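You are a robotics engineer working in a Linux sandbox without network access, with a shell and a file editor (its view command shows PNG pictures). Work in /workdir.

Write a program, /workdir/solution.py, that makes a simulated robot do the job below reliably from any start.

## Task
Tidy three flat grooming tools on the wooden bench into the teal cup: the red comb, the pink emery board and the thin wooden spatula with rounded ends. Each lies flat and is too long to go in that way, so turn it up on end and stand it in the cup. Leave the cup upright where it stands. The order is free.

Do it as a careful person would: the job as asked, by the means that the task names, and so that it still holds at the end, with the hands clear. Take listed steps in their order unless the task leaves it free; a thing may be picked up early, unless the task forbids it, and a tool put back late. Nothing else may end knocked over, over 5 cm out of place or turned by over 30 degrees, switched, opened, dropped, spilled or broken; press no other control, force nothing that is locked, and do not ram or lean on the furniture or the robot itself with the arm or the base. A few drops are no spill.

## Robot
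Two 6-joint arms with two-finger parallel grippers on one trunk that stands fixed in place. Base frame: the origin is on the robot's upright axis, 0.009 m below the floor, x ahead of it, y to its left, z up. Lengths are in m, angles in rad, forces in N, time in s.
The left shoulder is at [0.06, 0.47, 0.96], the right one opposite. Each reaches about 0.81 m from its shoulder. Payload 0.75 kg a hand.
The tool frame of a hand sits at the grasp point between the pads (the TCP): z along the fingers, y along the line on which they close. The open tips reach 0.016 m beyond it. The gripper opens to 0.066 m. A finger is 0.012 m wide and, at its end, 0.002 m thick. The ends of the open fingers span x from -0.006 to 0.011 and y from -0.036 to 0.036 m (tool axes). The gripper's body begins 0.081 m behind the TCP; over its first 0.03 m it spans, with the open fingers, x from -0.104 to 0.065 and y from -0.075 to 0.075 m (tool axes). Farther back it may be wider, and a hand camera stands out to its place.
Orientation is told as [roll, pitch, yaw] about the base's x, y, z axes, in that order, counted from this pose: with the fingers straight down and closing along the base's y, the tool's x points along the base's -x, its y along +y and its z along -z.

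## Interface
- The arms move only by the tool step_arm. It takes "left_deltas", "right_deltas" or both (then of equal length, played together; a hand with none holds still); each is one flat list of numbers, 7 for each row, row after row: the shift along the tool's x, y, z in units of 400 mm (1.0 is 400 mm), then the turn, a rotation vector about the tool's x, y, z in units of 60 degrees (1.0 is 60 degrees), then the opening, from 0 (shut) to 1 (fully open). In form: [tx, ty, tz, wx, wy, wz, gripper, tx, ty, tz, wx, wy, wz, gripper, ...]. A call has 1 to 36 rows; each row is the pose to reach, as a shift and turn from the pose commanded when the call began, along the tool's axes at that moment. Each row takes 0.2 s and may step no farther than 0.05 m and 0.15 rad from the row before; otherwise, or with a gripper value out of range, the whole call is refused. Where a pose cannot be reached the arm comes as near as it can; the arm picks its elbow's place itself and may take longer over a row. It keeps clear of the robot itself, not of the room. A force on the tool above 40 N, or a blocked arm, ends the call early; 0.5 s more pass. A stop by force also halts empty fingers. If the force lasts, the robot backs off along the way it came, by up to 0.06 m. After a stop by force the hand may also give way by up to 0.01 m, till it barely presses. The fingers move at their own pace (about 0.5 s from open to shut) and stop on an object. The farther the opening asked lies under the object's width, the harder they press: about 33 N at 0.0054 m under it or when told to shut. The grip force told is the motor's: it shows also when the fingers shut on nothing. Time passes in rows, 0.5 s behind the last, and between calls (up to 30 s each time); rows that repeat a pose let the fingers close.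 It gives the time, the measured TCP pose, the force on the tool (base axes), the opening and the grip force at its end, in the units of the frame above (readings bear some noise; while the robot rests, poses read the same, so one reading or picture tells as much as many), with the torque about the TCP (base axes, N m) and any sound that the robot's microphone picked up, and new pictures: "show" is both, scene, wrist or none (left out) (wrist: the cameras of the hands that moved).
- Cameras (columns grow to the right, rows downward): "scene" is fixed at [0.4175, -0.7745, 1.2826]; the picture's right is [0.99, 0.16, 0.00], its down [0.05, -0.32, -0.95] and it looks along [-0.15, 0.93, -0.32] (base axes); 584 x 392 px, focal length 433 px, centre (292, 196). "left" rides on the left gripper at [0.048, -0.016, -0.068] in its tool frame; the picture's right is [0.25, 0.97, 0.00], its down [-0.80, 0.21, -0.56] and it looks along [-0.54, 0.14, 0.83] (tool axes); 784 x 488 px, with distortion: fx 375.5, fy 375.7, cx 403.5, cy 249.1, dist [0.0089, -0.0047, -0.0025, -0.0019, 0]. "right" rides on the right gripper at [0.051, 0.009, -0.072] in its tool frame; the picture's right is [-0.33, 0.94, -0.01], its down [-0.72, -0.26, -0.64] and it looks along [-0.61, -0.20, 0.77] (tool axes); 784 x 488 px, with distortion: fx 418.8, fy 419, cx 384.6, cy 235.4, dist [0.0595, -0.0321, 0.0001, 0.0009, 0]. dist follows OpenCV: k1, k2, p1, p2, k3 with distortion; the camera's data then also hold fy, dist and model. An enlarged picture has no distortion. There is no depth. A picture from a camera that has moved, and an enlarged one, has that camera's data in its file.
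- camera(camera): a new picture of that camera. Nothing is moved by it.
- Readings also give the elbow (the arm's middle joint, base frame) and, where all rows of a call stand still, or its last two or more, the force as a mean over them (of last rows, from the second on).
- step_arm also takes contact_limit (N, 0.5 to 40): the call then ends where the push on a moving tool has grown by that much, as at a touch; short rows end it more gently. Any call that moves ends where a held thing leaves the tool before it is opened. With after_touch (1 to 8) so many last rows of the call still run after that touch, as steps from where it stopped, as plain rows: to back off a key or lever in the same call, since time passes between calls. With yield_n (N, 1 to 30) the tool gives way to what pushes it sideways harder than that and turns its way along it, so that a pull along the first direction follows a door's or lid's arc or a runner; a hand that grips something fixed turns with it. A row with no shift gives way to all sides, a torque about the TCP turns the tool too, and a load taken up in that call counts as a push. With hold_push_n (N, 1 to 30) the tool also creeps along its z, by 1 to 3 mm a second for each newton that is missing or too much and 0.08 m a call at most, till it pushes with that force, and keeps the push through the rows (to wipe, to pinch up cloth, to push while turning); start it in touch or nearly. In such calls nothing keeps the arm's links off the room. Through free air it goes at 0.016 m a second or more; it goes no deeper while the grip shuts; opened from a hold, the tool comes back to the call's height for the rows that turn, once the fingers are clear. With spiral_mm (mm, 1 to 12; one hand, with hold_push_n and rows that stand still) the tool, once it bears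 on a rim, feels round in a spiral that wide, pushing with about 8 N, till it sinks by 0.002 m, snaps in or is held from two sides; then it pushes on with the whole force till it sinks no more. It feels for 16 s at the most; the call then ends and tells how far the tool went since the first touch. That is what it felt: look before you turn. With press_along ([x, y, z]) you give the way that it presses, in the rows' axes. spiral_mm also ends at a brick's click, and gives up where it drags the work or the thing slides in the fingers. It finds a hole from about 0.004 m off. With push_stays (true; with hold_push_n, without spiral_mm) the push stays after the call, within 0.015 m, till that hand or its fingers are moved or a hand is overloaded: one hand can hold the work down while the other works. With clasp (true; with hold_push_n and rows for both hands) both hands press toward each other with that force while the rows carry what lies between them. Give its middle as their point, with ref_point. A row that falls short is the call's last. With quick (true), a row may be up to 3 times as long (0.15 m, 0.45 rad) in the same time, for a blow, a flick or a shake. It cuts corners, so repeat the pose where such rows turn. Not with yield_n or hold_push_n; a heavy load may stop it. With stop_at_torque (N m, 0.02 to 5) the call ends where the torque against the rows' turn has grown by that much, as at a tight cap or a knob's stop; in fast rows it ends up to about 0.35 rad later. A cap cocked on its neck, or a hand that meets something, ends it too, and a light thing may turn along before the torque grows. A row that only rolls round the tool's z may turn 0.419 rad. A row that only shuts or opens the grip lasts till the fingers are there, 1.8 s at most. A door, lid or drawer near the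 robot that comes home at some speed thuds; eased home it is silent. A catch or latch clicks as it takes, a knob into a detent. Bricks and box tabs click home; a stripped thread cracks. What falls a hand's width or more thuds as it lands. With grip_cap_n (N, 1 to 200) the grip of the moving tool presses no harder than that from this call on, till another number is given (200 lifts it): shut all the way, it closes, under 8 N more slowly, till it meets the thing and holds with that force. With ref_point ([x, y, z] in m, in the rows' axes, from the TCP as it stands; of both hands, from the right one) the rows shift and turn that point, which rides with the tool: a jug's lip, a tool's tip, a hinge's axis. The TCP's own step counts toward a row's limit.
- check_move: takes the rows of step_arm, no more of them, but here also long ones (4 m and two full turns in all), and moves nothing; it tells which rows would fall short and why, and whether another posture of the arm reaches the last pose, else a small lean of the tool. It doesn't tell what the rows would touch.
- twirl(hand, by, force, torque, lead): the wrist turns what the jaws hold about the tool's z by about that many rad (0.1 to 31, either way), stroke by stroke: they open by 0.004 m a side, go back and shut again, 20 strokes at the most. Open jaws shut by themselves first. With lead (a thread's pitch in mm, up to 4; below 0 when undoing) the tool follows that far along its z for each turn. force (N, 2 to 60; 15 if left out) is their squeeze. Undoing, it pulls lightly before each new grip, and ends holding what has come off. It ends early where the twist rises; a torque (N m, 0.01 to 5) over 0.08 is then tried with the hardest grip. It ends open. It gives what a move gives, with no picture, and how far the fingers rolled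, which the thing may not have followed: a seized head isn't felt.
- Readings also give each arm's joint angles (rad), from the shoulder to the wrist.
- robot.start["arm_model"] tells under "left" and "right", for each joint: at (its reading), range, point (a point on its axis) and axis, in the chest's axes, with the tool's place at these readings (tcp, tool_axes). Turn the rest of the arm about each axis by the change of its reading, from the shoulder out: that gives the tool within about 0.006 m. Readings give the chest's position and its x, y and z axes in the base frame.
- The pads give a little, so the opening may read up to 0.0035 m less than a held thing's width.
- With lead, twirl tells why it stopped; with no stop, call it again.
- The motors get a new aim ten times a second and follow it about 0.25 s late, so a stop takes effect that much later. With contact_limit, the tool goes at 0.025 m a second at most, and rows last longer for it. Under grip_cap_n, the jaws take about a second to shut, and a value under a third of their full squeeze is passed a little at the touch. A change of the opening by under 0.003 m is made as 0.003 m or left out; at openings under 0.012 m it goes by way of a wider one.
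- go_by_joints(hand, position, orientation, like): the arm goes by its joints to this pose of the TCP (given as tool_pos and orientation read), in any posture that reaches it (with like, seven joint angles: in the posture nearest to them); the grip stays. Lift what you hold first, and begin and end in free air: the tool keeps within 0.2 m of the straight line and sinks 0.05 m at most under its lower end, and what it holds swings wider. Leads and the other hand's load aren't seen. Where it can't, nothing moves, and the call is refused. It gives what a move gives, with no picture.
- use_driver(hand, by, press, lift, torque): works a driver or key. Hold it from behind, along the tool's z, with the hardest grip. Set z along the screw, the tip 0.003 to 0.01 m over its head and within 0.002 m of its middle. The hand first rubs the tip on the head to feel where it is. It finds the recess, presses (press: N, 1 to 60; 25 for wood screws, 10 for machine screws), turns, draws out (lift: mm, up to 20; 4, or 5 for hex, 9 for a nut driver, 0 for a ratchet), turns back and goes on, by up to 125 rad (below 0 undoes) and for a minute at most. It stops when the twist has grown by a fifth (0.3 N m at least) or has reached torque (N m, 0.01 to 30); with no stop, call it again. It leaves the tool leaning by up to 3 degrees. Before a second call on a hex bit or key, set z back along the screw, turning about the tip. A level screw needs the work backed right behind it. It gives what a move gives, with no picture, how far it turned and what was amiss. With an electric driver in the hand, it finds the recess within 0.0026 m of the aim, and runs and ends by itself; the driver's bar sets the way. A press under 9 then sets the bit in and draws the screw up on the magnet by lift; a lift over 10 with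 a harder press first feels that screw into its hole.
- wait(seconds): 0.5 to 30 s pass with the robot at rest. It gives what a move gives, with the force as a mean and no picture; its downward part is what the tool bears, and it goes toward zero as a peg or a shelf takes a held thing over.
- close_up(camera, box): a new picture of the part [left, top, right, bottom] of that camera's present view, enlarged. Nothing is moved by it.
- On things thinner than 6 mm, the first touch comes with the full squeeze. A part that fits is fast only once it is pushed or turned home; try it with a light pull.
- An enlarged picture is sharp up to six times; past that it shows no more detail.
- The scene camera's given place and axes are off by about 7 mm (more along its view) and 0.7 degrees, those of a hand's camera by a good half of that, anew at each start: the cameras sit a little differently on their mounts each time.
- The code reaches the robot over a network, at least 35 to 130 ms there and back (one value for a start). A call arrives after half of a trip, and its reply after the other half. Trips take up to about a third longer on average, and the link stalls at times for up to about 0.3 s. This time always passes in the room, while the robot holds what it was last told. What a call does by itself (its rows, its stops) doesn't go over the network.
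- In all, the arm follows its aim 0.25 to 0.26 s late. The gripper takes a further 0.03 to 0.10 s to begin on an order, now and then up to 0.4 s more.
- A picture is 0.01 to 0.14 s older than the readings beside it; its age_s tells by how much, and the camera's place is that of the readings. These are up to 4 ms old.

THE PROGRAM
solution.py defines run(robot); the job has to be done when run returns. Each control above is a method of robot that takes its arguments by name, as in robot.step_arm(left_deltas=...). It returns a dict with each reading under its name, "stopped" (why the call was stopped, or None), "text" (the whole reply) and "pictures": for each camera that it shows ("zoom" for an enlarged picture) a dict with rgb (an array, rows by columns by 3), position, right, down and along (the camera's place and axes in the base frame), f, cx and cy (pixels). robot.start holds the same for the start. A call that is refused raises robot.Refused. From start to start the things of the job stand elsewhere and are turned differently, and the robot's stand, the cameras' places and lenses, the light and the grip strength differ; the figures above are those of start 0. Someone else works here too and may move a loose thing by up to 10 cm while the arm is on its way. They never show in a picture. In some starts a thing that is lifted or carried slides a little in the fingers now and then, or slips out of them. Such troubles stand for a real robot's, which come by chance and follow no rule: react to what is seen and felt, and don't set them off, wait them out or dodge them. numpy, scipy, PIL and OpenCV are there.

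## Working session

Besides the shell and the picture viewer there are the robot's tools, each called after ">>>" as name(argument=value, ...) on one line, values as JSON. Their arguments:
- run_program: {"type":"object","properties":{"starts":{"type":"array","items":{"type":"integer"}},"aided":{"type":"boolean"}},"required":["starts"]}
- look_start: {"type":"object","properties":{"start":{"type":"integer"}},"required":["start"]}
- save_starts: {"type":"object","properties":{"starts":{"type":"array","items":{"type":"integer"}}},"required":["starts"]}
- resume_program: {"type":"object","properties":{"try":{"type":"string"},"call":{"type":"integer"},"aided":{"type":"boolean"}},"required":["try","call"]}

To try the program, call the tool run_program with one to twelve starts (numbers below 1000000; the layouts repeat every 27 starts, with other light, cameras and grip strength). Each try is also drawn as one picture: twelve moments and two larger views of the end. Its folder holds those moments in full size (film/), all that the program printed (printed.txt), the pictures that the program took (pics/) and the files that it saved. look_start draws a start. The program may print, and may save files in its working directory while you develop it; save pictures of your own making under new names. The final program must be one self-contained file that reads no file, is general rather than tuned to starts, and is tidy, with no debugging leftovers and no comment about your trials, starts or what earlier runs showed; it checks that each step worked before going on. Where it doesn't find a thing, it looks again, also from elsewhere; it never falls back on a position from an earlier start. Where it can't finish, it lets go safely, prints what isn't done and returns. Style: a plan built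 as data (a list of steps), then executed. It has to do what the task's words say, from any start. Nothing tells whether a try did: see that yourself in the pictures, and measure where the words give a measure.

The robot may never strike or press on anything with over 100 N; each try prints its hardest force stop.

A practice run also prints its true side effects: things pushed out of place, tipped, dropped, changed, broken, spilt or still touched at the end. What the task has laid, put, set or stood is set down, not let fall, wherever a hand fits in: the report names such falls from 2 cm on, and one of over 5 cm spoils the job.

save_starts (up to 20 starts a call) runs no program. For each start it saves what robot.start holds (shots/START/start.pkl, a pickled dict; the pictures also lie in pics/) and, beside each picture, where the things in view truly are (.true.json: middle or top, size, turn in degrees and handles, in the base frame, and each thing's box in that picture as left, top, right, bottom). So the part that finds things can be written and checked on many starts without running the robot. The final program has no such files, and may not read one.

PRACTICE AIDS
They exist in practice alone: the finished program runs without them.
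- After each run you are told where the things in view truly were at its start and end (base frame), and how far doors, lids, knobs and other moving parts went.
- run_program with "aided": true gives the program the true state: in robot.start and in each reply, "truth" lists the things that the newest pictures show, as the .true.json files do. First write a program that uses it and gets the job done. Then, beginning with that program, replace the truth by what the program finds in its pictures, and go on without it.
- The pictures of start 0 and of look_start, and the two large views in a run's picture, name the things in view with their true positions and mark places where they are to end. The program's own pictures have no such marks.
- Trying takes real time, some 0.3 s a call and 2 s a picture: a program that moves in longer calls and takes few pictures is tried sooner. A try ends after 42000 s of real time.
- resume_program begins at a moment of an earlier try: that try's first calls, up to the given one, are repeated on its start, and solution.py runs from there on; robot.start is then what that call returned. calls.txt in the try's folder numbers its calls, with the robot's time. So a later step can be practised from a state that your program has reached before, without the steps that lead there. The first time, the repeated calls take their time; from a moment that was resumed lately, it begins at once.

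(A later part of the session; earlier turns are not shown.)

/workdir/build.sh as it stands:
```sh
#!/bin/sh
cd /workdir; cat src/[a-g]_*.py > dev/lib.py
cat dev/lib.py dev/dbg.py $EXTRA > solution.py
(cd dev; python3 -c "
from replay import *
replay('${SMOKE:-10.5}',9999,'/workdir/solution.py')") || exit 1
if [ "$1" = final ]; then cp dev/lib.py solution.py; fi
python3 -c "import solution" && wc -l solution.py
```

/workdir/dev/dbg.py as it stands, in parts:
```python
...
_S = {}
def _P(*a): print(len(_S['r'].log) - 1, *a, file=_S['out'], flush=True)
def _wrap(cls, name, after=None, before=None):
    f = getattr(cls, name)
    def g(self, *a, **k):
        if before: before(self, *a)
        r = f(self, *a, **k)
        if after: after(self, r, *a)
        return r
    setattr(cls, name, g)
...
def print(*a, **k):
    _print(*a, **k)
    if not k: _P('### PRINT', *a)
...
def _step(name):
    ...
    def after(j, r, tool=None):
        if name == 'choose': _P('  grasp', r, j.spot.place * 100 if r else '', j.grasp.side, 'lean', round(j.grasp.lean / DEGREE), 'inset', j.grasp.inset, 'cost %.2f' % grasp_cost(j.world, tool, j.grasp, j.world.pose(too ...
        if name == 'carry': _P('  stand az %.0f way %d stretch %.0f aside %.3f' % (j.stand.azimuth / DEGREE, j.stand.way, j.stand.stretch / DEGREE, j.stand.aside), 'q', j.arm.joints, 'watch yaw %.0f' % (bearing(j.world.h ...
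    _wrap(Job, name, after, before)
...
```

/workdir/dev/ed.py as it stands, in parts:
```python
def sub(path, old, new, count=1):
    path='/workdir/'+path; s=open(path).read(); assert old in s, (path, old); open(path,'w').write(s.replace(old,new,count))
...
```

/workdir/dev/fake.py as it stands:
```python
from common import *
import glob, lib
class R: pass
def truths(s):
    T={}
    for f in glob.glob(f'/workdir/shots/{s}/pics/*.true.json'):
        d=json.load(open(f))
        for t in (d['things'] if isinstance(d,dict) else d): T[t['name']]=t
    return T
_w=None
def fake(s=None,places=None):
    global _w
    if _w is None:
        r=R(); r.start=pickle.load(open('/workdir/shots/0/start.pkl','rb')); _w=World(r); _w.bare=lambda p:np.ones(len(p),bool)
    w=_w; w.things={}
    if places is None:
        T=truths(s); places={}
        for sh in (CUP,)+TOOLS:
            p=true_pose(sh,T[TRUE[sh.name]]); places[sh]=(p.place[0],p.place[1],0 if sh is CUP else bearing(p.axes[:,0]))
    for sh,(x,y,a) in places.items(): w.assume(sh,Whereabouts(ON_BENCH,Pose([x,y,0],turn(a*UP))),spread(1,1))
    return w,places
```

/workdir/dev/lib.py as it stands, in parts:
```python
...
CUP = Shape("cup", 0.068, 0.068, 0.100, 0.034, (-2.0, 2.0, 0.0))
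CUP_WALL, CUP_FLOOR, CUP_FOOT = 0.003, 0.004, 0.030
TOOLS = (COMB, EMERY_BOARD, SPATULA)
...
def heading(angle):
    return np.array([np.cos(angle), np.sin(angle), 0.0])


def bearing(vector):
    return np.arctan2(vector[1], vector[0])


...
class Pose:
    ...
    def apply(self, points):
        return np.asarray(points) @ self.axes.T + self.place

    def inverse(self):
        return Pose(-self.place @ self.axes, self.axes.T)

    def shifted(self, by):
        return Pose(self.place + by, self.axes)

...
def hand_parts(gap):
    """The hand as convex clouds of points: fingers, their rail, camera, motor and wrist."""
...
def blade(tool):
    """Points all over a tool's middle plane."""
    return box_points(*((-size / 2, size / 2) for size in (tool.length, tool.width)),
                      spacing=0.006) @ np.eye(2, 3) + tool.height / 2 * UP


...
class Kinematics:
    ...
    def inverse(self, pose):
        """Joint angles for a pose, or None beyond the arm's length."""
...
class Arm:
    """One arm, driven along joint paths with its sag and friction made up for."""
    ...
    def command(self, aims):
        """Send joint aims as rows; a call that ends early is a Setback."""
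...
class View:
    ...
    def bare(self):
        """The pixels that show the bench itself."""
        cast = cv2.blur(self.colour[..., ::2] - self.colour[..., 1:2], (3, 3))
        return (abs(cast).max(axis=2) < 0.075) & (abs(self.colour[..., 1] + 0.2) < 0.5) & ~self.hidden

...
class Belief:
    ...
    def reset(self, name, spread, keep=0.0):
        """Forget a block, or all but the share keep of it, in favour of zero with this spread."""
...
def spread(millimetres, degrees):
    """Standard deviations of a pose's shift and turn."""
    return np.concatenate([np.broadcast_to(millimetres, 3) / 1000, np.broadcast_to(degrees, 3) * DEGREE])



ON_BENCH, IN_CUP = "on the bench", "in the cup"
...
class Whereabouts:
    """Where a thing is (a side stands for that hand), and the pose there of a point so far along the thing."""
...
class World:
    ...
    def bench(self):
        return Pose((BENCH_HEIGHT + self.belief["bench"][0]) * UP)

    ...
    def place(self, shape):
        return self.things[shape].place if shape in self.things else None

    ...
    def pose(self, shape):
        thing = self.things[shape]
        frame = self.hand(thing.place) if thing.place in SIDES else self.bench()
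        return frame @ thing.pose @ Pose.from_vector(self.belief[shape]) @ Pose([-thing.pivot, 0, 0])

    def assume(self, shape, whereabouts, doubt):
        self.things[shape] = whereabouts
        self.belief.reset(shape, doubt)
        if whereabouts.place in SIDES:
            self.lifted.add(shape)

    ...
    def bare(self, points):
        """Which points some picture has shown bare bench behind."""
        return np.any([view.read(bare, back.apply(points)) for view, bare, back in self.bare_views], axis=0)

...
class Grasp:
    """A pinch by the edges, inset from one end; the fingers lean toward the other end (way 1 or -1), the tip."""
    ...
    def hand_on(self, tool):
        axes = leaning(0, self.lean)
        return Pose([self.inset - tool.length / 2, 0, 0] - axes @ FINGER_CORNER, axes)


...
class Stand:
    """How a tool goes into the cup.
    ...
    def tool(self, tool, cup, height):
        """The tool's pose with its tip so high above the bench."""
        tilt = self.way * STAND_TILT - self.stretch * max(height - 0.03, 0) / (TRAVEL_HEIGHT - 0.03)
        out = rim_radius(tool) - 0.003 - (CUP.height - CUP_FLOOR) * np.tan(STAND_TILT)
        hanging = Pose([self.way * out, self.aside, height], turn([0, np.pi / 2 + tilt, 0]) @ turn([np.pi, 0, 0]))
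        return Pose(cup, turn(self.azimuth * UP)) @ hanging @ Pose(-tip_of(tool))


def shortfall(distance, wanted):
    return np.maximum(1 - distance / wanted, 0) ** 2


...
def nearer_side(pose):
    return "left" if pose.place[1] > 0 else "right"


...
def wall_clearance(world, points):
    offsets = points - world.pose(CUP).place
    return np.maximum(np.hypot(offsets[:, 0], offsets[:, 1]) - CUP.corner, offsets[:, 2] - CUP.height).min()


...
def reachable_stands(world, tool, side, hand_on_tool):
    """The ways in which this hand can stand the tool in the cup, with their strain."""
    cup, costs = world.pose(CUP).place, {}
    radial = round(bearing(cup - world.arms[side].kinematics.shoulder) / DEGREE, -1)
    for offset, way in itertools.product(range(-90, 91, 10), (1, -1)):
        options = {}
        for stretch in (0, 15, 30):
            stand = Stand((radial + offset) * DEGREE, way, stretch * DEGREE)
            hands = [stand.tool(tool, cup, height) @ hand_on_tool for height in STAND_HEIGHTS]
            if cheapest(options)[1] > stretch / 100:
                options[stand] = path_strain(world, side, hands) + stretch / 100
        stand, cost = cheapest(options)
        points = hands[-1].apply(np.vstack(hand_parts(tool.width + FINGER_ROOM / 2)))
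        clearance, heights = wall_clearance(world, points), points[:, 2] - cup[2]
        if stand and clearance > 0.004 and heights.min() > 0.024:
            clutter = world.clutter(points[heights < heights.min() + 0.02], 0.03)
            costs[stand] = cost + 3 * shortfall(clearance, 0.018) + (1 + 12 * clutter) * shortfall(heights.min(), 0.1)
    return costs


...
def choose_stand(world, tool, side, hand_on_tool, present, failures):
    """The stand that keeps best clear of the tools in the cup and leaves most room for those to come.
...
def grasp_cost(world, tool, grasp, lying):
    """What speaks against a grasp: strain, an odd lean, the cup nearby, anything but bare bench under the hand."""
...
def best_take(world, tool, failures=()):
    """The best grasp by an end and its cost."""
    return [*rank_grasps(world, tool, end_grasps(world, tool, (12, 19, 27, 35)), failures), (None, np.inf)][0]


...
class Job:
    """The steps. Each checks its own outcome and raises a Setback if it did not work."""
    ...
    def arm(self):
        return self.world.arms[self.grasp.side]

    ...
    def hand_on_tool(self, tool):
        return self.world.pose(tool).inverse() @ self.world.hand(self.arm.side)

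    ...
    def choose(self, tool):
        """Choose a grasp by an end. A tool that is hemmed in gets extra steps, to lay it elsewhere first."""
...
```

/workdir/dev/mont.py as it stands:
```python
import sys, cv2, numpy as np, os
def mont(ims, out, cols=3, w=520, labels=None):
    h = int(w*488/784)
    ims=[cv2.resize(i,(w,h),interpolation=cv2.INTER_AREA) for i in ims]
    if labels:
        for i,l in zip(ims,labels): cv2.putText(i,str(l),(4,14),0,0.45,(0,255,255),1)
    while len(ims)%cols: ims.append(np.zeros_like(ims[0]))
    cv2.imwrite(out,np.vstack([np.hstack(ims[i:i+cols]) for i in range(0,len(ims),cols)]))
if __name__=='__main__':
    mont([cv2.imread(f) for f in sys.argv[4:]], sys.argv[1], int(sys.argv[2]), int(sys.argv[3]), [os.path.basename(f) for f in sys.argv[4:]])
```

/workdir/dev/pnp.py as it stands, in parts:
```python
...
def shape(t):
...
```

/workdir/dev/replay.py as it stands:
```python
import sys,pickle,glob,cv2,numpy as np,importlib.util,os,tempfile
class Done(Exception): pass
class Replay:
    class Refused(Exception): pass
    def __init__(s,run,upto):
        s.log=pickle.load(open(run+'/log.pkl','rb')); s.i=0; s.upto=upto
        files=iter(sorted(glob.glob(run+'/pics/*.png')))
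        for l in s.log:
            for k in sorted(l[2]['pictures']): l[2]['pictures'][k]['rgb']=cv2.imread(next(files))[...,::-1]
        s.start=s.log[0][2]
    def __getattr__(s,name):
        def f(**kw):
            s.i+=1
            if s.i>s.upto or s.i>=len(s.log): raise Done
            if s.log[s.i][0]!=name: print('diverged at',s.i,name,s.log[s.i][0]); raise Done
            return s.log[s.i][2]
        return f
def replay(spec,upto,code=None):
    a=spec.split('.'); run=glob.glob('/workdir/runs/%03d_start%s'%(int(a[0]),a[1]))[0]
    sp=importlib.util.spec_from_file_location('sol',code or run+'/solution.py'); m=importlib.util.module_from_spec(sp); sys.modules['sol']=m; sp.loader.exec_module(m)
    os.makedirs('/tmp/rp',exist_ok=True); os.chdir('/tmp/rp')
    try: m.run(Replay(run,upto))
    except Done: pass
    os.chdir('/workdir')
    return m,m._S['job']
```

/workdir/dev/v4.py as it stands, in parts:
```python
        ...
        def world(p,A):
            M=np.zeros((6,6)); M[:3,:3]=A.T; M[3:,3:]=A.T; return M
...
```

```bash
cd /workdir/dev && cat > t6.py <<'E'
from replay import *
import sys
np.set_printoptions(precision=1,suppress=True,linewidth=200)
for c in sys.argv[2:]:
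    m,j=replay(sys.argv[1],int(c))
    w=j.world; tool=m._S['tool']; side=j.arm.side; cup=w.pose(m.CUP).place
    hs=[('act',j.hand_on_tool(tool))]+[(l,m.Grasp(side,lean=l*m.DEGREE).hand_on(tool)) for l in (12,19,27,35)]*(c==sys.argv[2])
    for n,h in hs:
      for way in (1,-1):
        hand=m.Stand(70*m.DEGREE,way,0).tool(tool,cup,m.CUP_FLOOR)@h
        parts=[hand.apply(p) for p in m.hand_parts(tool.width+m.FINGER_ROOM/2)]
        print(c,n,way,'z axis elev %.0f'%np.degrees(np.arcsin(hand.axes[2,2])),'h',np.array([(p[:,2]-cup[2]).min() for p in parts])*1000,'wall',np.array([m.wall_clearance(w,p) for p in parts])*1000)
E
python3 t6.py 12.14 160 164 168 | grep -v Setback; sed -n '/^126 /,/^160 /p' ../runs/012_start14/dbg.txt
```

```text
160 act 1 z axis elev -19 h [120.2 119.6 128.6 178.7  56.8 132.3] wall [20.2 19.7 40.  78.7 51.5 68.6]
160 act -1 z axis elev -5 h [ 99.4  99.3 104.5 162.4  26.6  98.2] wall [ 17.1  17.1  88.4  67.  101.7 126.8]
160 12 1 z axis elev -19 h [120.6 120.6 129.7 179.6  57.3 133. ] wall [20.6 20.6 38.3 79.6 49.8 67. ]
160 12 -1 z axis elev -5 h [100.1 100.1 105.4 163.3  27.3  98.8] wall [ 16.6  16.6  87.1  65.8 100.2 125.5]
160 19 1 z axis elev -26 h [121.2 121.2 142.2 186.9  74.3 150.3] wall [21.2 21.2 42.2 86.9 50.4 77. ]
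160 19 -1 z axis elev -12 h [110.5 110.5 117.7 172.   41.9 116. ] wall [ 18.3  18.3  82.8  72.  104.2 119.9]
160 27 1 z axis elev -34 h [121.9 121.9 156.3 194.3  94.7 169.8] wall [21.9 21.9 56.3 94.3 49.  72.7]
160 27 -1 z axis elev -20 h [121.3 121.3 132.  181.2  60.2 135.9] wall [ 21.3  21.3  82.4  81.2 106.7 111.1]
160 35 1 z axis elev -42 h [122.7 122.7 169.8 200.4 115.8 188.5] wall [ 22.7  22.7  69.8 100.4  59.7  88.5]
160 35 -1 z axis elev -28 h [121.8 121.8 146.3 189.4  79.8 155.7] wall [ 21.8  21.8  78.6  89.4 107.  116.4]
164 act 1 z axis elev -19 h [118.2 116.4 124.8 175.9  53.4 128.6] wall [18.2 17.  39.7 75.9 51.1 68.7]
164 act -1 z axis elev -5 h [ 97.2  96.3 101.2 159.8  23.6  94.7] wall [ 15.7  15.3  88.1  66.8 100.6 126.6]
168 act 1 z axis elev -18 h [119.1 117.1 125.4 176.8  54.  129.1] wall [19.2 17.9 39.3 76.8 50.7 68.5]
168 act -1 z axis elev -4 h [ 98.3  97.1 101.8 160.6  24.3  95.3] wall [ 17.   16.4  88.2  66.8 100.4 126.7]
126   look r ['cu', 'co', 'em', 'sp'] em* n70 s0.99 u0.5  Eem[ 1.5 -0.2  2. ] t79/100
126 LOCATE spatula t 188.5
126 CHOOSE spatula t 188.5
126   grasp ()  right lean 19 inset 0.023 cost 0.16 at [ 50.3 -20.6  85.7] front 0.26
126 APPROACH spatula t 188.5
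129   look r ['cu', 'em', 'sp'] sp n74 s1.00 u1.1 
132   look r ['sp'] sp n130 s1.00 u1.1 
134   lose spatula
134   look r [] sp n160 s0.03 u0.0[0. 0.] 
134   lose spatula
134 ### PRINT Setback in approach (spatula): the spatula is not to be seen
134 BACK_OUT spatula t 201.3
137 LOCATE spatula t 207.3
140   look l ['cu', 'co', 'sp'] ?sp n141 s0.99 u0.9[0.8 1. ] 
140 CHOOSE spatula t 214.2
140   grasp ()  right lean 12 inset 0.023 cost 0.92 at [ 41.6 -25.2  85.7] front 0.26
140 APPROACH spatula t 214.2
143   look r ['sp'] sp n97 s1.00 u1.4 
147   look r ['sp'] sp n143 s1.00 u1.0 
150   look r ['sp'] sp n160 s1.00 u0.8 
151 PINCH spatula t 231.6
155   feel True [-1.8 -1.7 -2.3 -0.1] Fz [ 7.3  6.4  6.1 13.8]
156   look r ['sp'] sp n160 s0.99 u1.0 
156   touch at 1.271679430049688 bench 0.8564354128583188
156   at [-50.5  -0.    0.7] rot [-0.1 -0.  -0.2] q [ 0.5  0.1  0.   2.1  0.1  0.7 -0.3]
157   gap 0.0167
157 LIFT spatula t 237.9
159   look r ['sp'] sp^ n87 s1.00 u1.3  Esp[ 0.2  0.  -2.4] t0/0
159    in hand [ 0.1 -0.5 -1.5  2.1 -0.2  0.3] tip [  31.6 -186.1   29.8] F [ 0.  -0.7 -9.5]
160 CARRY spatula t 242.3
```

```bash
cd /workdir/dev && cat ed.py && python3 - <<'E'
from ed import *
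sub('../src/f_plan.py','''        if stand and clearance > 0.004 and heights.min() > 0.024:
            clutter = world.clutter(points[heights < heights.min() + 0.02], 0.03)
            costs[stand] = cost + 3 * shortfall(clearance, 0.018) + (1 + 12 * clutter) * shortfall(heights.min(), 0.1)
''','''        if stand and clearance > 0.002 and heights.min() > 0.01:
            clutter = world.clutter(points[heights < heights.min() + 0.02], 0.03)
            costs[stand] = (cost + 6 * shortfall(clearance, 0.018) + 12 * shortfall(heights.min(), 0.03)
                            + (1 + 12 * clutter) * shortfall(heights.min(), 0.1))
''')
E
cat > x_drop.py <<'E'

_follow = Arm.follow
_D = {'done': set(), 'on': False}
_wrap(Job, 'carry', before=lambda j, t: _D.update(on=True))
_wrap(Job, 'lower', before=lambda j, t: _D.update(on=False))
def _follow2(a, path):
    j, t = _S.get('job'), _S.get('tool')
    if _D['on'] and t and t not in _D['done'] and j.world.place(t) == a.side:
        _D['done'].add(t); _D['on'] = False
        rng = np.random.default_rng(int(abs(_S['r'].start['left_tool_pos'][1]) * 1e4) + TOOLS.index(t))
        k = int(np.clip(rng.uniform(0.15, 1.2) * len(path), 1, len(path) - 1))
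        _follow(a, path[:k]); _P('INJECT drop', k, len(path))
        a.opening = 0.05; a.command([a.aim] * 4); a.opening = 0.0
        return _follow(a, path[k:])
    _follow(a, path)
Arm.follow = _follow2
E
cd .. && sed -i 's/^cat dev\/lib.py dev\/dbg.py \$EXTRA > solution.py/cat dev\/lib.py dev\/dbg.py > solution.py/; s/^if \[ "\$1" = final \]/cat $EXTRA \/dev\/null >> solution.py\nif [ "$1" = final ]/' build.sh && cat build.sh && EXTRA=dev/x_drop.py ./build.sh
```

```text
def sub(path, old, new, count=1):
    path='/workdir/'+path; s=open(path).read(); assert old in s, (path, old); open(path,'w').write(s.replace(old,new,count))
def cut(path, start, end, new):
    path='/workdir/'+path; s=open(path).read(); i=s.index(start); j=s.index(end,i) if end else len(s); open(path,'w').write(s[:i]+new+s[j:])
#!/bin/sh
cd /workdir; cat src/[a-g]_*.py > dev/lib.py
cat dev/lib.py dev/dbg.py > solution.py
(cd dev; python3 -c "
from replay import *
replay('${SMOKE:-10.5}',9999,'/workdir/solution.py')") || exit 1
cat $EXTRA /dev/null >> solution.py
if [ "$1" = final ]; then cp dev/lib.py solution.py; fi
python3 -c "import solution" && wc -l solution.py
All three tools stand in the cup.
1643 solution.pyTraceback (most recent call last):
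  File "<stdin>", line 2, in <module>
  File "/workdir/dev/ed.py", line 2, in sub
    path='/workdir/'+path; s=open(path).read(); assert old in s, (path, old); open(path,'w').write(s.replace(old,new,count))
                             ~~~~^^^^^^
FileNotFoundError: [Errno 2] No such file or directory: '/workdir/../src/f_plan.py'
```

```bash
cd /workdir/dev && python3 - <<'E'
from ed import *
sub('src/f_plan.py','''        if stand and clearance > 0.004 and heights.min() > 0.024:
            clutter = world.clutter(points[heights < heights.min() + 0.02], 0.03)
            costs[stand] = cost + 3 * shortfall(clearance, 0.018) + (1 + 12 * clutter) * shortfall(heights.min(), 0.1)
''','''        if stand and clearance > 0.002 and heights.min() > 0.01:
            clutter = world.clutter(points[heights < heights.min() + 0.02], 0.03)
            costs[stand] = (cost + 6 * shortfall(clearance, 0.018) + 12 * shortfall(heights.min(), 0.03)
                            + (1 + 12 * clutter) * shortfall(heights.min(), 0.1))
''')
E
cd .. && EXTRA=dev/x_drop.py ./build.sh
```

```text
All three tools stand in the cup.
1644 solution.py
```

>>> run_program(starts=[28,29,31,34], aided=true)

```text
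start 28: the program ran to its end; ended at 463 s after 294 calls; force stops 0; side effects: nail file was dropped, not set down; spare comb was dropped, not set down; spatula was dropped, not set down; picture: runs/013_start28/film.png
truly, at the start (base frame, m): wide comb middle [0.363, 0.245, 0.857], turned -90.0 degrees; rinse cup middle [0.36, 0.05, 0.905], turned 140.0 degrees; emery board middle [0.415, -0.096, 0.857], turned -104.0 degrees; wooden spatula middle [0.411, -0.221, 0.856], turned 140.0 degrees; nail swatch stick middle [0.53, 0.109, 0.861], turned -40.0 degrees; gel brush middle [0.533, -0.049, 0.86], turned -90.0 degrees; vitamin tablet middle [0.539, -0.168, 0.862], turned -101.0 degrees; vitamin tablet middle [0.536, -0.203, 0.862], turned -97.0 degrees; pill dish middle [0.545, -0.186, 0.861], turned -96.0 degrees; retainer case lid middle [0.533, -0.295, 0.884], turned to -0.0 degrees (shut 0.0, open 115.0); vitamin tablet middle [0.562, -0.171, 0.862], turned -90.0 degrees; vitamin tablet middle [0.558, -0.206, 0.862], turned -90.0 degrees; retainer case middle [0.533, -0.295, 0.868], turned -96.0 degrees; hair roller middle [0.609, 0.245, 0.884], turned -96.0 degrees
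truly, at the end (base frame, m): wide comb middle [0.38, 0.058, 0.938], turned -155.0 degrees; rinse cup middle [0.36, 0.049, 0.905], turned 140.0 degrees; emery board middle [0.358, 0.024, 0.933], turned 176.0 degrees; wooden spatula middle [0.336, 0.058, 0.933], turned 72.0 degrees; hand wash pump middle [0.519, -0.515, 1.003], slid to -0.0 (shut 0.0, open 0.013); retainer case lid middle [0.533, -0.295, 0.884], turned to -0.0 degrees (shut 0.0, open 115.0); retainer case middle [0.533, -0.295, 0.868], turned -96.0 degrees; vitamin tablet middle [0.536, -0.203, 0.862], turned -97.0 degrees; vitamin tablet middle [0.539, -0.168, 0.862], turned -101.0 degrees; pill dish middle [0.545, -0.186, 0.861], turned -96.0 degrees
truly, parts that move: retainer case lid turns from 0 (shut) to 115 (open) degrees: -0 at the start, -0 to -0 on the way, -0 at the end; hand wash pump slides from 0 (shut) to 13 (open) mm: -0 at the start, -0 to -0 on the way, -0 at the end; morning monday lid turns from 0 (shut) to 120 (open) degrees: -0 at the start, -0 to -0 on the way, -0 at the end; morning tuesday lid turns from 0 (shut) to 120 (open) degrees: -0 at the start, -0 to -0 on the way, -0 at the end; roller heater switch turns from 0 (shut) to 20 (open) degrees: 0 at the start, 0 to 0 on the way, 0 at the end; morning thursday lid turns from 0 (shut) to 120 (open) degrees: -0 at the start, -0 to -0 on the way, -0 at the end; morning friday lid turns from 0 (shut) to 120 (open) degrees: -0 at the start, -0 to -0 on the way, -0 at the end; morning wednesday lid turns from 0 (shut) to 120 (open) degrees: -0 at the start, -0 to -0 on the way, -0 at the end
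Setback in carry (comb): it is not between the fingers
Setback in lift (emery board): the right arm stopped: stopped in row 5 (right hand): the held thing left the tool; the commanded pose is now the measured one
Setback in carry (emery board): it is not between the fingers
Setback in lift (spatula): the right arm stopped: stopped in row 5 (right hand): the held thing left the tool; the commanded pose is now the measured one
Setback in carry (spatula): it is not between the fingers
Setback in lift (spatula): the right arm stopped: stopped in row 5 (right hand): the held thing left the tool; the commanded pose is now the measured one
All three tools stand in the cup.

start 29: the program ran to its end; ended at 319 s after 195 calls; force stops 0; side effects: spare comb was dropped, not set down; picture: runs/013_start29/film.png
truly, at the start (base frame, m): wide comb middle [0.447, 0.201, 0.853], turned 161.0 degrees; rinse cup middle [0.353, 0.063, 0.901], turned -14.0 degrees; emery board middle [0.45, -0.116, 0.853], turned -67.0 degrees; wooden spatula middle [0.354, -0.261, 0.852], turned -6.0 degrees; nail swatch stick middle [0.544, 0.071, 0.857], turned -70.0 degrees; gel brush middle [0.558, -0.084, 0.856], turned -104.0 degrees; vitamin tablet middle [0.551, -0.205, 0.858], turned -101.0 degrees; vitamin tablet middle [0.548, -0.241, 0.858], turned -97.0 degrees; pill dish middle [0.557, -0.223, 0.857], turned -96.0 degrees; vitamin tablet middle [0.575, -0.207, 0.858], turned -90.0 degrees; vitamin tablet middle [0.572, -0.244, 0.858], turned -90.0 degrees; retainer case lid middle [0.545, -0.332, 0.878], turned to -0.0 degrees (shut 0.0, open 115.0); hair roller middle [0.622, 0.208, 0.879], turned -96.0 degrees
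truly, at the end (base frame, m): wide comb middle [0.354, 0.043, 0.933], turned -87.0 degrees; rinse cup middle [0.353, 0.064, 0.901], turned -13.0 degrees; emery board middle [0.34, 0.06, 0.923], turned 143.0 degrees; wooden spatula middle [0.375, 0.056, 0.926], turned -124.0 degrees; retainer case lid middle [0.545, -0.332, 0.878], turned to -0.0 degrees (shut 0.0, open 115.0); hand wash pump middle [0.531, -0.552, 0.999], slid to -0.0 (shut 0.0, open 0.013); retainer case middle [0.546, -0.332, 0.863], turned -96.0 degrees; vitamin tablet middle [0.55, -0.24, 0.858], turned -96.0 degrees
truly, parts that move: retainer case lid turns from 0 (shut) to 115 (open) degrees: -0 at the start, -0 to -0 on the way, -0 at the end; hand wash pump slides from 0 (shut) to 13 (open) mm: -0 at the start, -0 to -0 on the way, -0 at the end; roller heater switch turns from 0 (shut) to 20 (open) degrees: 0 at the start, 0 to 0 on the way, 0 at the end; toiletries cupboard door turns from 0 (shut) to 95 (open) degrees: 0 at the start, 0 to 0 on the way, 0 at the end; morning monday lid turns from 0 (shut) to 120 (open) degrees: -0 at the start, -0 to -0 on the way, -0 at the end; morning tuesday lid turns from 0 (shut) to 120 (open) degrees: -0 at the start, -0 to -0 on the way, -0 at the end; morning wednesday lid turns from 0 (shut) to 120 (open) degrees: -0 at the start, -0 to -0 on the way, -0 at the end; roller heater lid turns from 0 (shut) to 95 (open) degrees: -0 at the start, -0 to -0 on the way, -0 at the end
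Setback in carry (comb): it is not between the fingers
Setback in carry (emery board): it is not between the fingers
Setback in carry (spatula): it is not between the fingers
Setback in pinch (spatula): it is not between the fingers
All three tools stand in the cup.

start 31: the program ran to its end; ended at 354 s after 234 calls; force stops 0; side effects: nail file was dropped, not set down; spatula was dropped, not set down; spare comb was dropped, not set down; picture: runs/013_start31/film.png
truly, at the start (base frame, m): wide comb middle [0.449, 0.214, 0.866], turned -5.0 degrees; rinse cup middle [0.572, -0.002, 0.914], turned 178.0 degrees; emery board middle [0.453, -0.024, 0.866], turned -9.0 degrees; wooden spatula middle [0.488, -0.235, 0.866], turned 54.0 degrees; vitamin tablet middle [0.617, -0.192, 0.871], turned -94.0 degrees; retainer case lid middle [0.618, -0.284, 0.894], turned to -0.0 degrees (shut 0.0, open 115.0); vitamin tablet middle [0.619, -0.157, 0.871], turned -98.0 degrees; pill dish middle [0.625, -0.174, 0.87], turned -93.0 degrees; retainer case middle [0.619, -0.284, 0.877], turned -93.0 degrees; vitamin tablet middle [0.64, -0.193, 0.871], turned -88.0 degrees; vitamin tablet middle [0.641, -0.159, 0.871], turned -87.0 degrees
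truly, at the end (base frame, m): wide comb middle [0.584, 0.021, 0.948], turned -113.0 degrees; rinse cup middle [0.574, 0.0, 0.914], turned 178.0 degrees; emery board middle [0.543, -0.045, 0.866], turned 33.0 degrees; wooden spatula middle [0.549, 0.001, 0.942], turned 88.0 degrees; hand wash pump middle [0.614, -0.504, 1.012], slid to -0.0 (shut 0.0, open 0.013)
truly, parts that move: retainer case lid turns from 0 (shut) to 115 (open) degrees: -0 at the start, -0 to -0 on the way, -0 at the end; roller heater switch turns from 0 (shut) to 20 (open) degrees: 0 at the start, 0 to 0 on the way, 0 at the end; roller heater lid turns from 0 (shut) to 95 (open) degrees: -0 at the start, -0 to -0 on the way, -0 at the end; morning monday lid turns from 0 (shut) to 120 (open) degrees: -0 at the start, -0 to -0 on the way, -0 at the end; nail lamp start button slides from 0 (shut) to 3 (open) mm: -0 at the start, -0 to -0 on the way, -0 at the end; morning tuesday lid turns from 0 (shut) to 120 (open) degrees: -0 at the start, -0 to -0 on the way, -0 at the end; morning wednesday lid turns from 0 (shut) to 120 (open) degrees: -0 at the start, -0 to -0 on the way, -0 at the end; morning thursday lid turns from 0 (shut) to 120 (open) degrees: -0 at the start, -0 to -0 on the way, -0 at the end
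Setback in carry (comb): it is not between the fingers
Setback in carry (emery board): it is not between the fingers
Setback in choose (emery board): neither hand can take it from where it lies
Setback in carry (spatula): it is not between the fingers
Setback in choose (emery board): neither hand can take it from where it lies
Not done: emery board not stood in the cup.

start 34: the program ran to its end; ended at 305 s after 191 calls; force stops 0; side effects: nail file was dropped, not set down; spare comb was dropped, not set down; picture: runs/013_start34/film.png
truly, at the start (base frame, m): wide comb middle [0.411, 0.028, 0.866], turned -86.0 degrees; rinse cup middle [0.494, -0.023, 0.914], turned -171.0 degrees; emery board middle [0.356, -0.276, 0.866], turned -96.0 degrees; wooden spatula middle [0.326, -0.196, 0.866], turned -94.0 degrees; vitamin tablet middle [0.477, -0.18, 0.871], turned -74.0 degrees; vitamin tablet middle [0.491, -0.213, 0.871], turned -70.0 degrees; pill dish middle [0.491, -0.193, 0.87], turned -69.0 degrees; vitamin tablet middle [0.499, -0.171, 0.871], turned -63.0 degrees; vitamin tablet middle [0.513, -0.205, 0.871], turned -63.0 degrees; retainer case lid middle [0.537, -0.329, 0.891], turned to -0.0 degrees (shut 0.0, open 115.0); retainer case middle [0.538, -0.329, 0.876], turned -97.0 degrees; gel brush middle [0.575, -0.1, 0.87], turned -89.0 degrees; morning wednesday lid middle [0.625, -0.246, 0.889], turned to -0.0 degrees (shut 0.0, open 120.0); morning tuesday lid middle [0.628, -0.214, 0.889], turned to -0.0 degrees (shut 0.0, open 120.0); morning thursday lid middle [0.621, -0.278, 0.889], turned to -0.0 degrees (shut 0.0, open 120.0); morning monday lid middle [0.632, -0.183, 0.889], turned to -0.0 degrees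 (shut 0.0, open 120.0)
truly, at the end (base frame, m): wide comb middle [0.612, 0.096, 0.88], turned 18.0 degrees; rinse cup middle [0.493, -0.026, 0.914], turned -171.0 degrees; emery board middle [0.516, -0.018, 0.942], turned 105.0 degrees; wooden spatula middle [0.48, -0.024, 0.935], turned 71.0 degrees; vitamin tablet middle [0.477, -0.18, 0.871], turned -74.0 degrees; vitamin tablet middle [0.491, -0.213, 0.871], turned -70.0 degrees; pill dish middle [0.491, -0.193, 0.87], turned -69.0 degrees; retainer case lid middle [0.537, -0.329, 0.891], turned to -0.0 degrees (shut 0.0, open 115.0); hand wash pump middle [0.521, -0.548, 1.012], slid to -0.0 (shut 0.0, open 0.013); vitamin tablet middle [0.499, -0.171, 0.871], turned -63.0 degrees; vitamin tablet middle [0.513, -0.205, 0.871], turned -63.0 degrees; retainer case middle [0.538, -0.329, 0.876], turned -97.0 degrees
truly, parts that move: retainer case lid turns from 0 (shut) to 115 (open) degrees: -0 at the start, -0 to -0 on the way, -0 at the end; morning wednesday lid turns from 0 (shut) to 120 (open) degrees: -0 at the start, -0 to -0 on the way, -0 at the end; morning tuesday lid turns from 0 (shut) to 120 (open) degrees: -0 at the start, -0 to -0 on the way, -0 at the end; morning thursday lid turns from 0 (shut) to 120 (open) degrees: -0 at the start, -0 to -0 on the way, -0 at the end; morning monday lid turns from 0 (shut) to 120 (open) degrees: -0 at the start, -0 to -0 on the way, -0 at the end; hand wash pump slides from 0 (shut) to 13 (open) mm: -0 at the start, -0 to -0 on the way, -0 at the end; nail lamp start button slides from 0 (shut) to 3 (open) mm: -0 at the start, -0 to -0 on the way, -0 at the end; morning friday lid turns from 0 (shut) to 120 (open) degrees: -0 at the start, -0 to -0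 on the way, -0 at the end
Setback in carry (comb): it is not between the fingers
Setback in choose (comb): neither hand can take it from where it lies
Setback in carry (emery board): it is not between the fingers
Setback in carry (spatula): it is not between the fingers
Setback in choose (comb): neither hand can take it from where it lies
Not done: comb not stood in the cup.
```

```bash
cd /workdir && grep -n -B4 "neither" runs/013_start31/dbg.txt runs/013_start34/dbg.txt; grep -A22 "INJECT" runs/013_start29/dbg.txt | tail -60
```

```text
runs/013_start31/dbg.txt-99-128   look l ['cu', 'co', 'sp']  
runs/013_start31/dbg.txt-100-131   look r ['cu', 'co', 'em'] ?em n160 s1.00 u0.6 
runs/013_start31/dbg.txt-101-131 CHOOSE emery board t 201.3
runs/013_start31/dbg.txt-102-131   lose emery board
runs/013_start31/dbg.txt:103:131 ### PRINT Setback in choose (emery board): neither hand can take it from where it lies
--
runs/013_start31/dbg.txt-176-230   look r ['cu', 'co', 'em', 'sp']  
runs/013_start31/dbg.txt-177-230 LOCATE emery board t 348.0
runs/013_start31/dbg.txt-178-230 CHOOSE emery board t 348.0
runs/013_start31/dbg.txt-179-230   lose emery board
runs/013_start31/dbg.txt:180:230 ### PRINT Setback in choose (emery board): neither hand can take it from where it lies
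--
runs/013_start34/dbg.txt-30-33 LOCATE comb t 50.5
runs/013_start34/dbg.txt-31-37   look l ['cu', 'em', 'co'] ?co n160 s0.97 u1.3 
runs/013_start34/dbg.txt-32-37 CHOOSE comb t 60.7
runs/013_start34/dbg.txt-33-37   lose comb
runs/013_start34/dbg.txt:34:37 ### PRINT Setback in choose (comb): neither hand can take it from where it lies
--
runs/013_start34/dbg.txt-142-188   look r ['cu', 'em', 'sp'] co n28 s0.11 u0.3[0.2] 
runs/013_start34/dbg.txt-143-188 LOCATE comb t 300.8
runs/013_start34/dbg.txt-144-188 CHOOSE comb t 300.8
runs/013_start34/dbg.txt-145-188   lose comb
runs/013_start34/dbg.txt:146:188 ### PRINT Setback in choose (comb): neither hand can take it from where it lies
39   look l ['cu', 'co', 'em', 'sp'] co* n97 s0.70 u2.3  Eco[ 2.3 -8.1  2.2] t74/65
39 LOCATE emery board t 64.0
39 CHOOSE emery board t 64.0
39   grasp ()  right lean 27 inset 0.023 cost 0.02 at [ 45.2 -12.2  85. ] front 0.22
39 APPROACH emery board t 64.0
42   look r ['em'] em n49 s1.00 u1.1 
44   look r ['em'] em n116 s1.00 u1.2 
46   look r ['em'] em n160 s1.00 u1.0 
47 PINCH emery board t 78.3
53   feel True [-1.1 -1.3 -2.2 -1.9 -0.3 -0.2] Fz [ 6.6  6.9  6.2  6.6  9.2 14.9]
54   look r ['em'] em n160 s1.00 u0.7 
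54   touch at 0.7407276324888912 bench 0.8505561488078296
--
60 INJECT drop 24 25
65   look l ['cu', 'sp'] co* n74 s0.53 u1.5 | em^ n159 s0.03 u0.2[0.  0.1] | ?co* n97 s0.74 u2.9[0.7]  Eem[ -8.8  10.5 180.7] t67/116
65 ### PRINT Setback in carry (emery board): it is not between the fingers
65 BACK_OUT emery board t 107.5
65   lose emery board
66   gap 0.03
67 LOCATE emery board t 111.0
71   look l ['cu', 'co']  
74   look r ['cu', 'co'] co* n82 s0.68 u2.8 
77   look l ['cu', 'co', 'sp', 'em'] ?em* n49 s0.98 u0.7  Eem[-2.   6.6 -0.9] t63/116
77 CONFIRM emery board t 136.0
78   look l ['cu', 'co', 'em', 'sp'] em* n100 s1.00 u0.9  Eem[-0.5  6.7 -0.5] t63/116
80   look r ['cu', 'co'] em* n57 s0.39 u0.4[0.]  Eem[-1.   6.7 -0.4] t63/116
80 LOCATE spatula t 140.5
80 CHOOSE spatula t 140.5
80   grasp ()  right lean 27 inset 0.023 cost 0.00 at [ 35.7 -26.6  85.1] front 0.22
80 APPROACH spatula t 140.5
83   look r ['cu', 'co', 'sp'] em* n31 s0.35 u1.0[0.] | sp n44 s1.00 u1.7 
86   look r ['cu', 'co', 'sp'] em* n35 s0.00 u1.0[0.] | sp n113 s1.00 u2.0 
89   look r ['cu', 'sp'] co* n32 s0.59 u0.5 | em* n39 s0.00 u1.0[0.] | sp n160 s1.00 u1.6 
90 PINCH spatula t 156.1
96   feel True [-2.6 -0.5 -2.8 -1.4 -1.6  0. ] Fz [ 5.5  7.7  7.9  6.3  9.1 16.3]
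97   look r ['cu', 'sp'] sp n160 s0.97 u0.9 
--
102 INJECT drop 16 25
103 !! step_arm None ['heard: thud']
107   look l ['cu', 'co'] co* n74 s0.70 u0.8 | em* n79 s0.00 u0.0[0.] | sp^ n155 s0.26 u1.3[0.1 0.1]  Esp[-157.4  275.4  252.6] t67/180
107 ### PRINT Setback in carry (spatula): it is not between the fingers
107 BACK_OUT spatula t 183.2
107   lose spatula
108   gap 0.03
109 LOCATE spatula t 186.6
113   look l ['cu', 'co', 'sp'] em* n85 s0.20 u3.1[0.4] | ?sp n160 s1.00 u0.6 
113 CHOOSE spatula t 198.7
113   grasp ()  right lean 12 inset 0.023 cost 0.70 at [ 49.8 -21.2  85.1] front 0.22
113 APPROACH spatula t 198.7
117   look r ['sp'] sp n160 s1.00 u2.0 
120   look r ['sp'] sp n145 s1.00 u1.7 
123   look r ['sp'] sp n160 s1.00 u1.4 
124 PINCH spatula t 217.5
130   feel True [-1.2 -1.2 -2.3 -1.   0.  -0.5] Fz [ 1.   0.8  0.5  0.3 -0.9  1.1]
131   look r ['sp'] sp n160 s0.98 u0.5 
131   touch at 5.01645027211528 bench 0.8506920878611087
131   at [-51.2   2.5   2. ] rot [-0.6  0.1  0.2] q [ 0.7  0.9  0.   0.9 -0.2  1.6  2.2]
132   gap 0.0
132 ### PRINT Setback in pinch (spatula): it is not between the fingers
132 BACK_OUT spatula t 225.2
```

```bash
cd /workdir && python3 dev/show.py 13.31 1 131; cp pics/a.png pics/b1.png; python3 dev/show.py 13.34 1 37; cp pics/a.png pics/b2.png; python3 dev/show.py 13.29 2 123 131;  python3 - <<'E'
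import cv2,numpy as np
a=cv2.imread('pics/a.png'); b=np.hstack([cv2.imread('pics/b1.png'),cv2.imread('pics/b2.png')]); b=cv2.resize(b,(a.shape[1],a.shape[0])); cv2.imwrite('pics/a.png',np.vstack([b,a]))
E
```

```text
(no output)
```

View /workdir/pics/a.png

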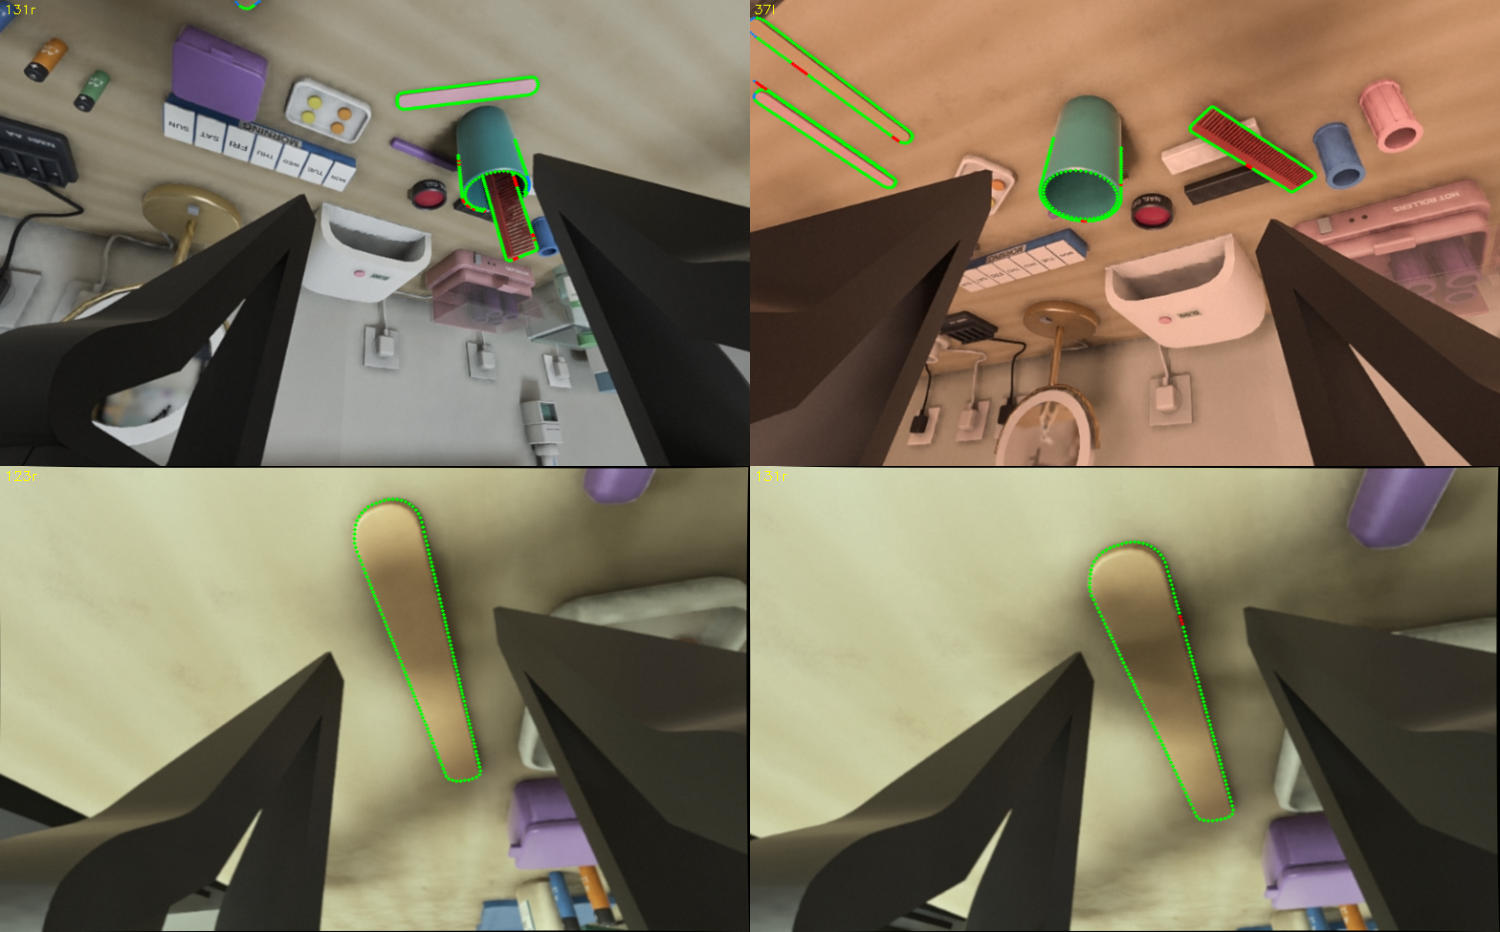

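```bash
cd /workdir/dev && nproc && cat t4.py && python3 - <<'E'
import pickle,glob,numpy as np
np.set_printoptions(precision=1,suppress=True)
# moves by someone: big changes of a lying thing with no grip in between
for f in sorted(glob.glob('/workdir/runs/*/log.pkl')):
    log=pickle.load(open(f,'rb')); last={}; gripped={}
    for i,(n,kw,r) in enumerate(log):
        if any(0.002<r.get(s+'_finger_gap',1)<0.036 and r.get(s+'_grasp_force',0)>5 for s in('left','right')):
            for k in last: gripped[k]=True
        if r['pictures']:
            for t in r.get('truth',[]):
                k=t['name']
                if k not in('wide comb','emery board','wooden spatula','rinse cup'): continue
                c=np.array(t['centre'])
                if k in last and np.linalg.norm(c-last[k][0])>0.012 and (not gripped.get(k) or k=='rinse cup') and abs(c[2]-last[k][0][2])<0.004: print(f.split('/')[-2],i,k,last[k][0][:2]*100,'->',c[:2]*100,'d %.1f'%(100*np.linalg.norm(c-last[k][0])),last[k][1],t['yaw'])
                last[k]=(c,t['yaw']); gripped[k]=False
E
```

```text
2
from fake import *
np.set_printoptions(precision=2)
def seq(w):
    out=[]; j=Job.__new__(Job); j.world=w; j.failed_grasps=[]; j.shifts=Counter()
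    for tool in TOOLS:
        try:
            if j.choose(tool):
                out.append('SHIFT %s i%.3f l%d %s'%(j.grasp.side[0],j.grasp.inset,j.grasp.lean/DEGREE,(j.spot.place-w.pose(tool).place)[:2]))
                w.assume(tool,Whereabouts(ON_BENCH,w.bench().inverse()@j.spot),spread(1,1)); j.choose(tool)
        except Setback: out.append('%s NONE'%tool.name[:2]); continue
        g=j.grasp
        gc=grasp_cost(w,tool,g,w.pose(tool)); st=choose_stand(w,tool,g.side,g.hand_on(tool),None,[]); cup=w.pose(CUP).place
        hands=[st.tool(tool,cup,h)@g.hand_on(tool) for h in STAND_HEIGHTS]
        C=blades(w,IN_CUP)
        tr=nearest(st.tool(tool,cup,CUP_FLOOR).apply(blade(tool)),C); fr=nearest(hands[-1].apply(np.vstack(hand_parts(tool.width+.012))),C)
        out.append('%s %s l%d g%.1f az%d/%d s%d a%d t%.0f f%.0f st%.1f'%(tool.name[:2],g.side[0],round(g.lean/DEGREE),gc,st.azimuth/DEGREE,st.way,round(st.stretch/DEGREE),st.aside*1000,min(tr*1000,99),min(fr*1000,99),path_strain(w,g.side,hands)))
        w.assume(tool,Whereabouts(IN_CUP,w.bench().inverse()@st.tool(tool,cup,CUP_FLOOR)),spread(1,1))
    return ' | '.join(out)
if __name__=='__main__':
    for s in range(16):
        w,_=fake(s); t=time.time(); print(s,seq(w),'%.0fs'%(time.time()-t))
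005_start2 115 emery board [ 45.  -11.5] -> [44.5 -9.9] d 1.7 -67.0 -70.0
008_start4 130 rinse cup [58.1  0. ] -> [61.1  0.9] d 3.1 -175.0 121.0
008_start4 228 rinse cup [61.5  0. ] -> [63.  2.] d 2.5 115.0 108.0
008_start4 400 rinse cup [63.   1.9] -> [63.5  3.7] d 1.9 112.0 103.0
008_start7 16 wide comb [41.1  2.8] -> [41.9 -3.2] d 6.1 -86.0 -86.0
009_start0 125 wooden spatula [ 35.4 -22.1] -> [ 37.1 -27.7] d 5.9 -88.0 -91.0
009_start0 132 wooden spatula [ 37.1 -27.7] -> [ 37.7 -29.6] d 2.0 -91.0 -93.0
009_start9 62 emery board [ 38.6 -11.7] -> [ 38.6 -17.3] d 5.6 55.0 59.0
010_start11 67 emery board [ 49.3 -12.6] -> [ 49.9 -18.5] d 5.9 -10.0 -11.0
010_start6 126 wooden spatula [ 39.4 -20.7] -> [ 46.7 -26.1] d 9.1 9.0 8.0
012_start13 12 wide comb [45.8 21.8] -> [49.6 25.7] d 5.4 -28.0 -27.0
012_start14 134 wooden spatula [ 50.5 -20.1] -> [ 42.  -24.8] d 9.7 136.0 135.0
012_start38 11 wide comb [47.2 11. ] -> [51.  15.7] d 6.0 175.0 175.0
012_start38 13 wide comb [51.  15.7] -> [52.8 18. ] d 2.9 175.0 175.0
```

```bash
cd /workdir/dev && cat fake.py && cat > t7.py <<'E'
from fake import *
import sys
np.set_printoptions(precision=2,suppress=True)
rng=np.random.default_rng(int(sys.argv[1]))
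cnt=Counter()
for s in range(int(sys.argv[1]),16,2):
    w,_=fake(s)
    for tool in TOOLS:
        base=w.things[tool]; p0=w.pose(tool); n=0
        for k in range(60):
            if n>=3: break
            p=p0.shifted(rng.uniform(.05,.1)*heading(rng.uniform(0,7)))
            pts=p.apply(blade(replace(tool,length=tool.length+.02,width=tool.width+.02,height=0)))
            vac=(abs(p0.inverse().apply(pts))<[tool.length/2+.01,tool.width/2+.01,1]).all(axis=1)
            if (w.bare(pts)|vac).mean()<0.97 or wall_clearance(w,pts)<0 or pts[:,0].min()<w.front: continue
            n+=1
            w.things[tool]=Whereabouts(ON_BENCH,w.bench().inverse()@p); w.belief.reset(tool,spread(1,1))
            j=Job.__new__(Job); j.world=w; j.failed_grasps=[]; j.shifts=Counter()
            try:
                r='shift' if j.choose(tool) else 'take'; c=grasp_cost(w,tool,j.grasp,p)
                if c>2: r+='-hard'
            except Setback: r='NONE'; c=0
            cnt[r]+=1
            if r!='take': print(s,tool.name,r,'%.1f'%c,p.place[:2],'yaw %.0f'%np.degrees(bearing(p.axes[:,0])),'cup',w.pose(CUP).place[:2],'gap %.3f'%(wall_clearance(w,pts)+.01),flush=True)
        w.things[tool]=Whereabouts(ON_BENCH,w.bench().inverse()@p0); w.belief.reset(tool,spread(1,1))
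        g=best_take(w,tool)[0] or Grasp(nearer_side(p0)); st=choose_stand(w,tool,g.side,g.hand_on(tool),None,[])
        w.assume(tool,Whereabouts(IN_CUP,w.bench().inverse()@st.tool(tool,w.pose(CUP).place,CUP_FLOOR)),spread(1,1))
print(cnt)
E
(OMP_NUM_THREADS=1 python3 t7.py 0 > /tmp/t70.txt 2>&1 & OMP_NUM_THREADS=1 python3 t7.py 1 > /tmp/t71.txt 2>&1; wait); cat /tmp/t70.txt /tmp/t71.txt
```

```text
from common import *
import glob, lib
class R: pass
def truths(s):
    T={}
    for f in glob.glob(f'/workdir/shots/{s}/pics/*.true.json'):
        d=json.load(open(f))
        for t in (d['things'] if isinstance(d,dict) else d): T[t['name']]=t
    return T
_w=None
def fake(s=None,places=None):
    global _w
    if _w is None:
        r=R(); r.start=pickle.load(open('/workdir/shots/0/start.pkl','rb')); _w=World(r); _w.bare=lambda p:np.ones(len(p),bool)
    w=_w; w.things={}
    if places is None:
        T=truths(s); places={}
        for sh in (CUP,)+TOOLS:
            p=true_pose(sh,T[TRUE[sh.name]]); places[sh]=(p.place[0],p.place[1],0 if sh is CUP else bearing(p.axes[:,0]))
    for sh,(x,y,a) in places.items(): w.assume(sh,Whereabouts(ON_BENCH,Pose([x,y,0],turn(a*UP))),spread(1,1))
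    return w,places
2 comb shift 1.5 [0.43 0.12] yaw 161 cup [0.35 0.06] gap 0.029
10 emery board shift-hard 2.1 [ 0.55 -0.03] yaw -22 cup [0.42 0.1 ] gap 0.079
12 emery board shift 0.7 [ 0.42 -0.04] yaw -14 cup [0.33 0.04] gap 0.021
12 emery board shift 0.5 [0.48 0.1 ] yaw -14 cup [0.33 0.04] gap 0.063
Counter({'take': 68, 'shift': 3, 'shift-hard': 1})
3 emery board shift 0.7 [ 0.45 -0.04] yaw 167 cup [0.33 0.01] gap 0.025
3 emery board shift 1.2 [ 0.45 -0.02] yaw 167 cup [0.33 0.01] gap 0.019
11 emery board NONE 0.0 [ 0.51 -0.05] yaw 80 cup [ 0.41 -0.1 ] gap 0.048
Counter({'take': 69, 'shift': 2, 'NONE': 1})
```

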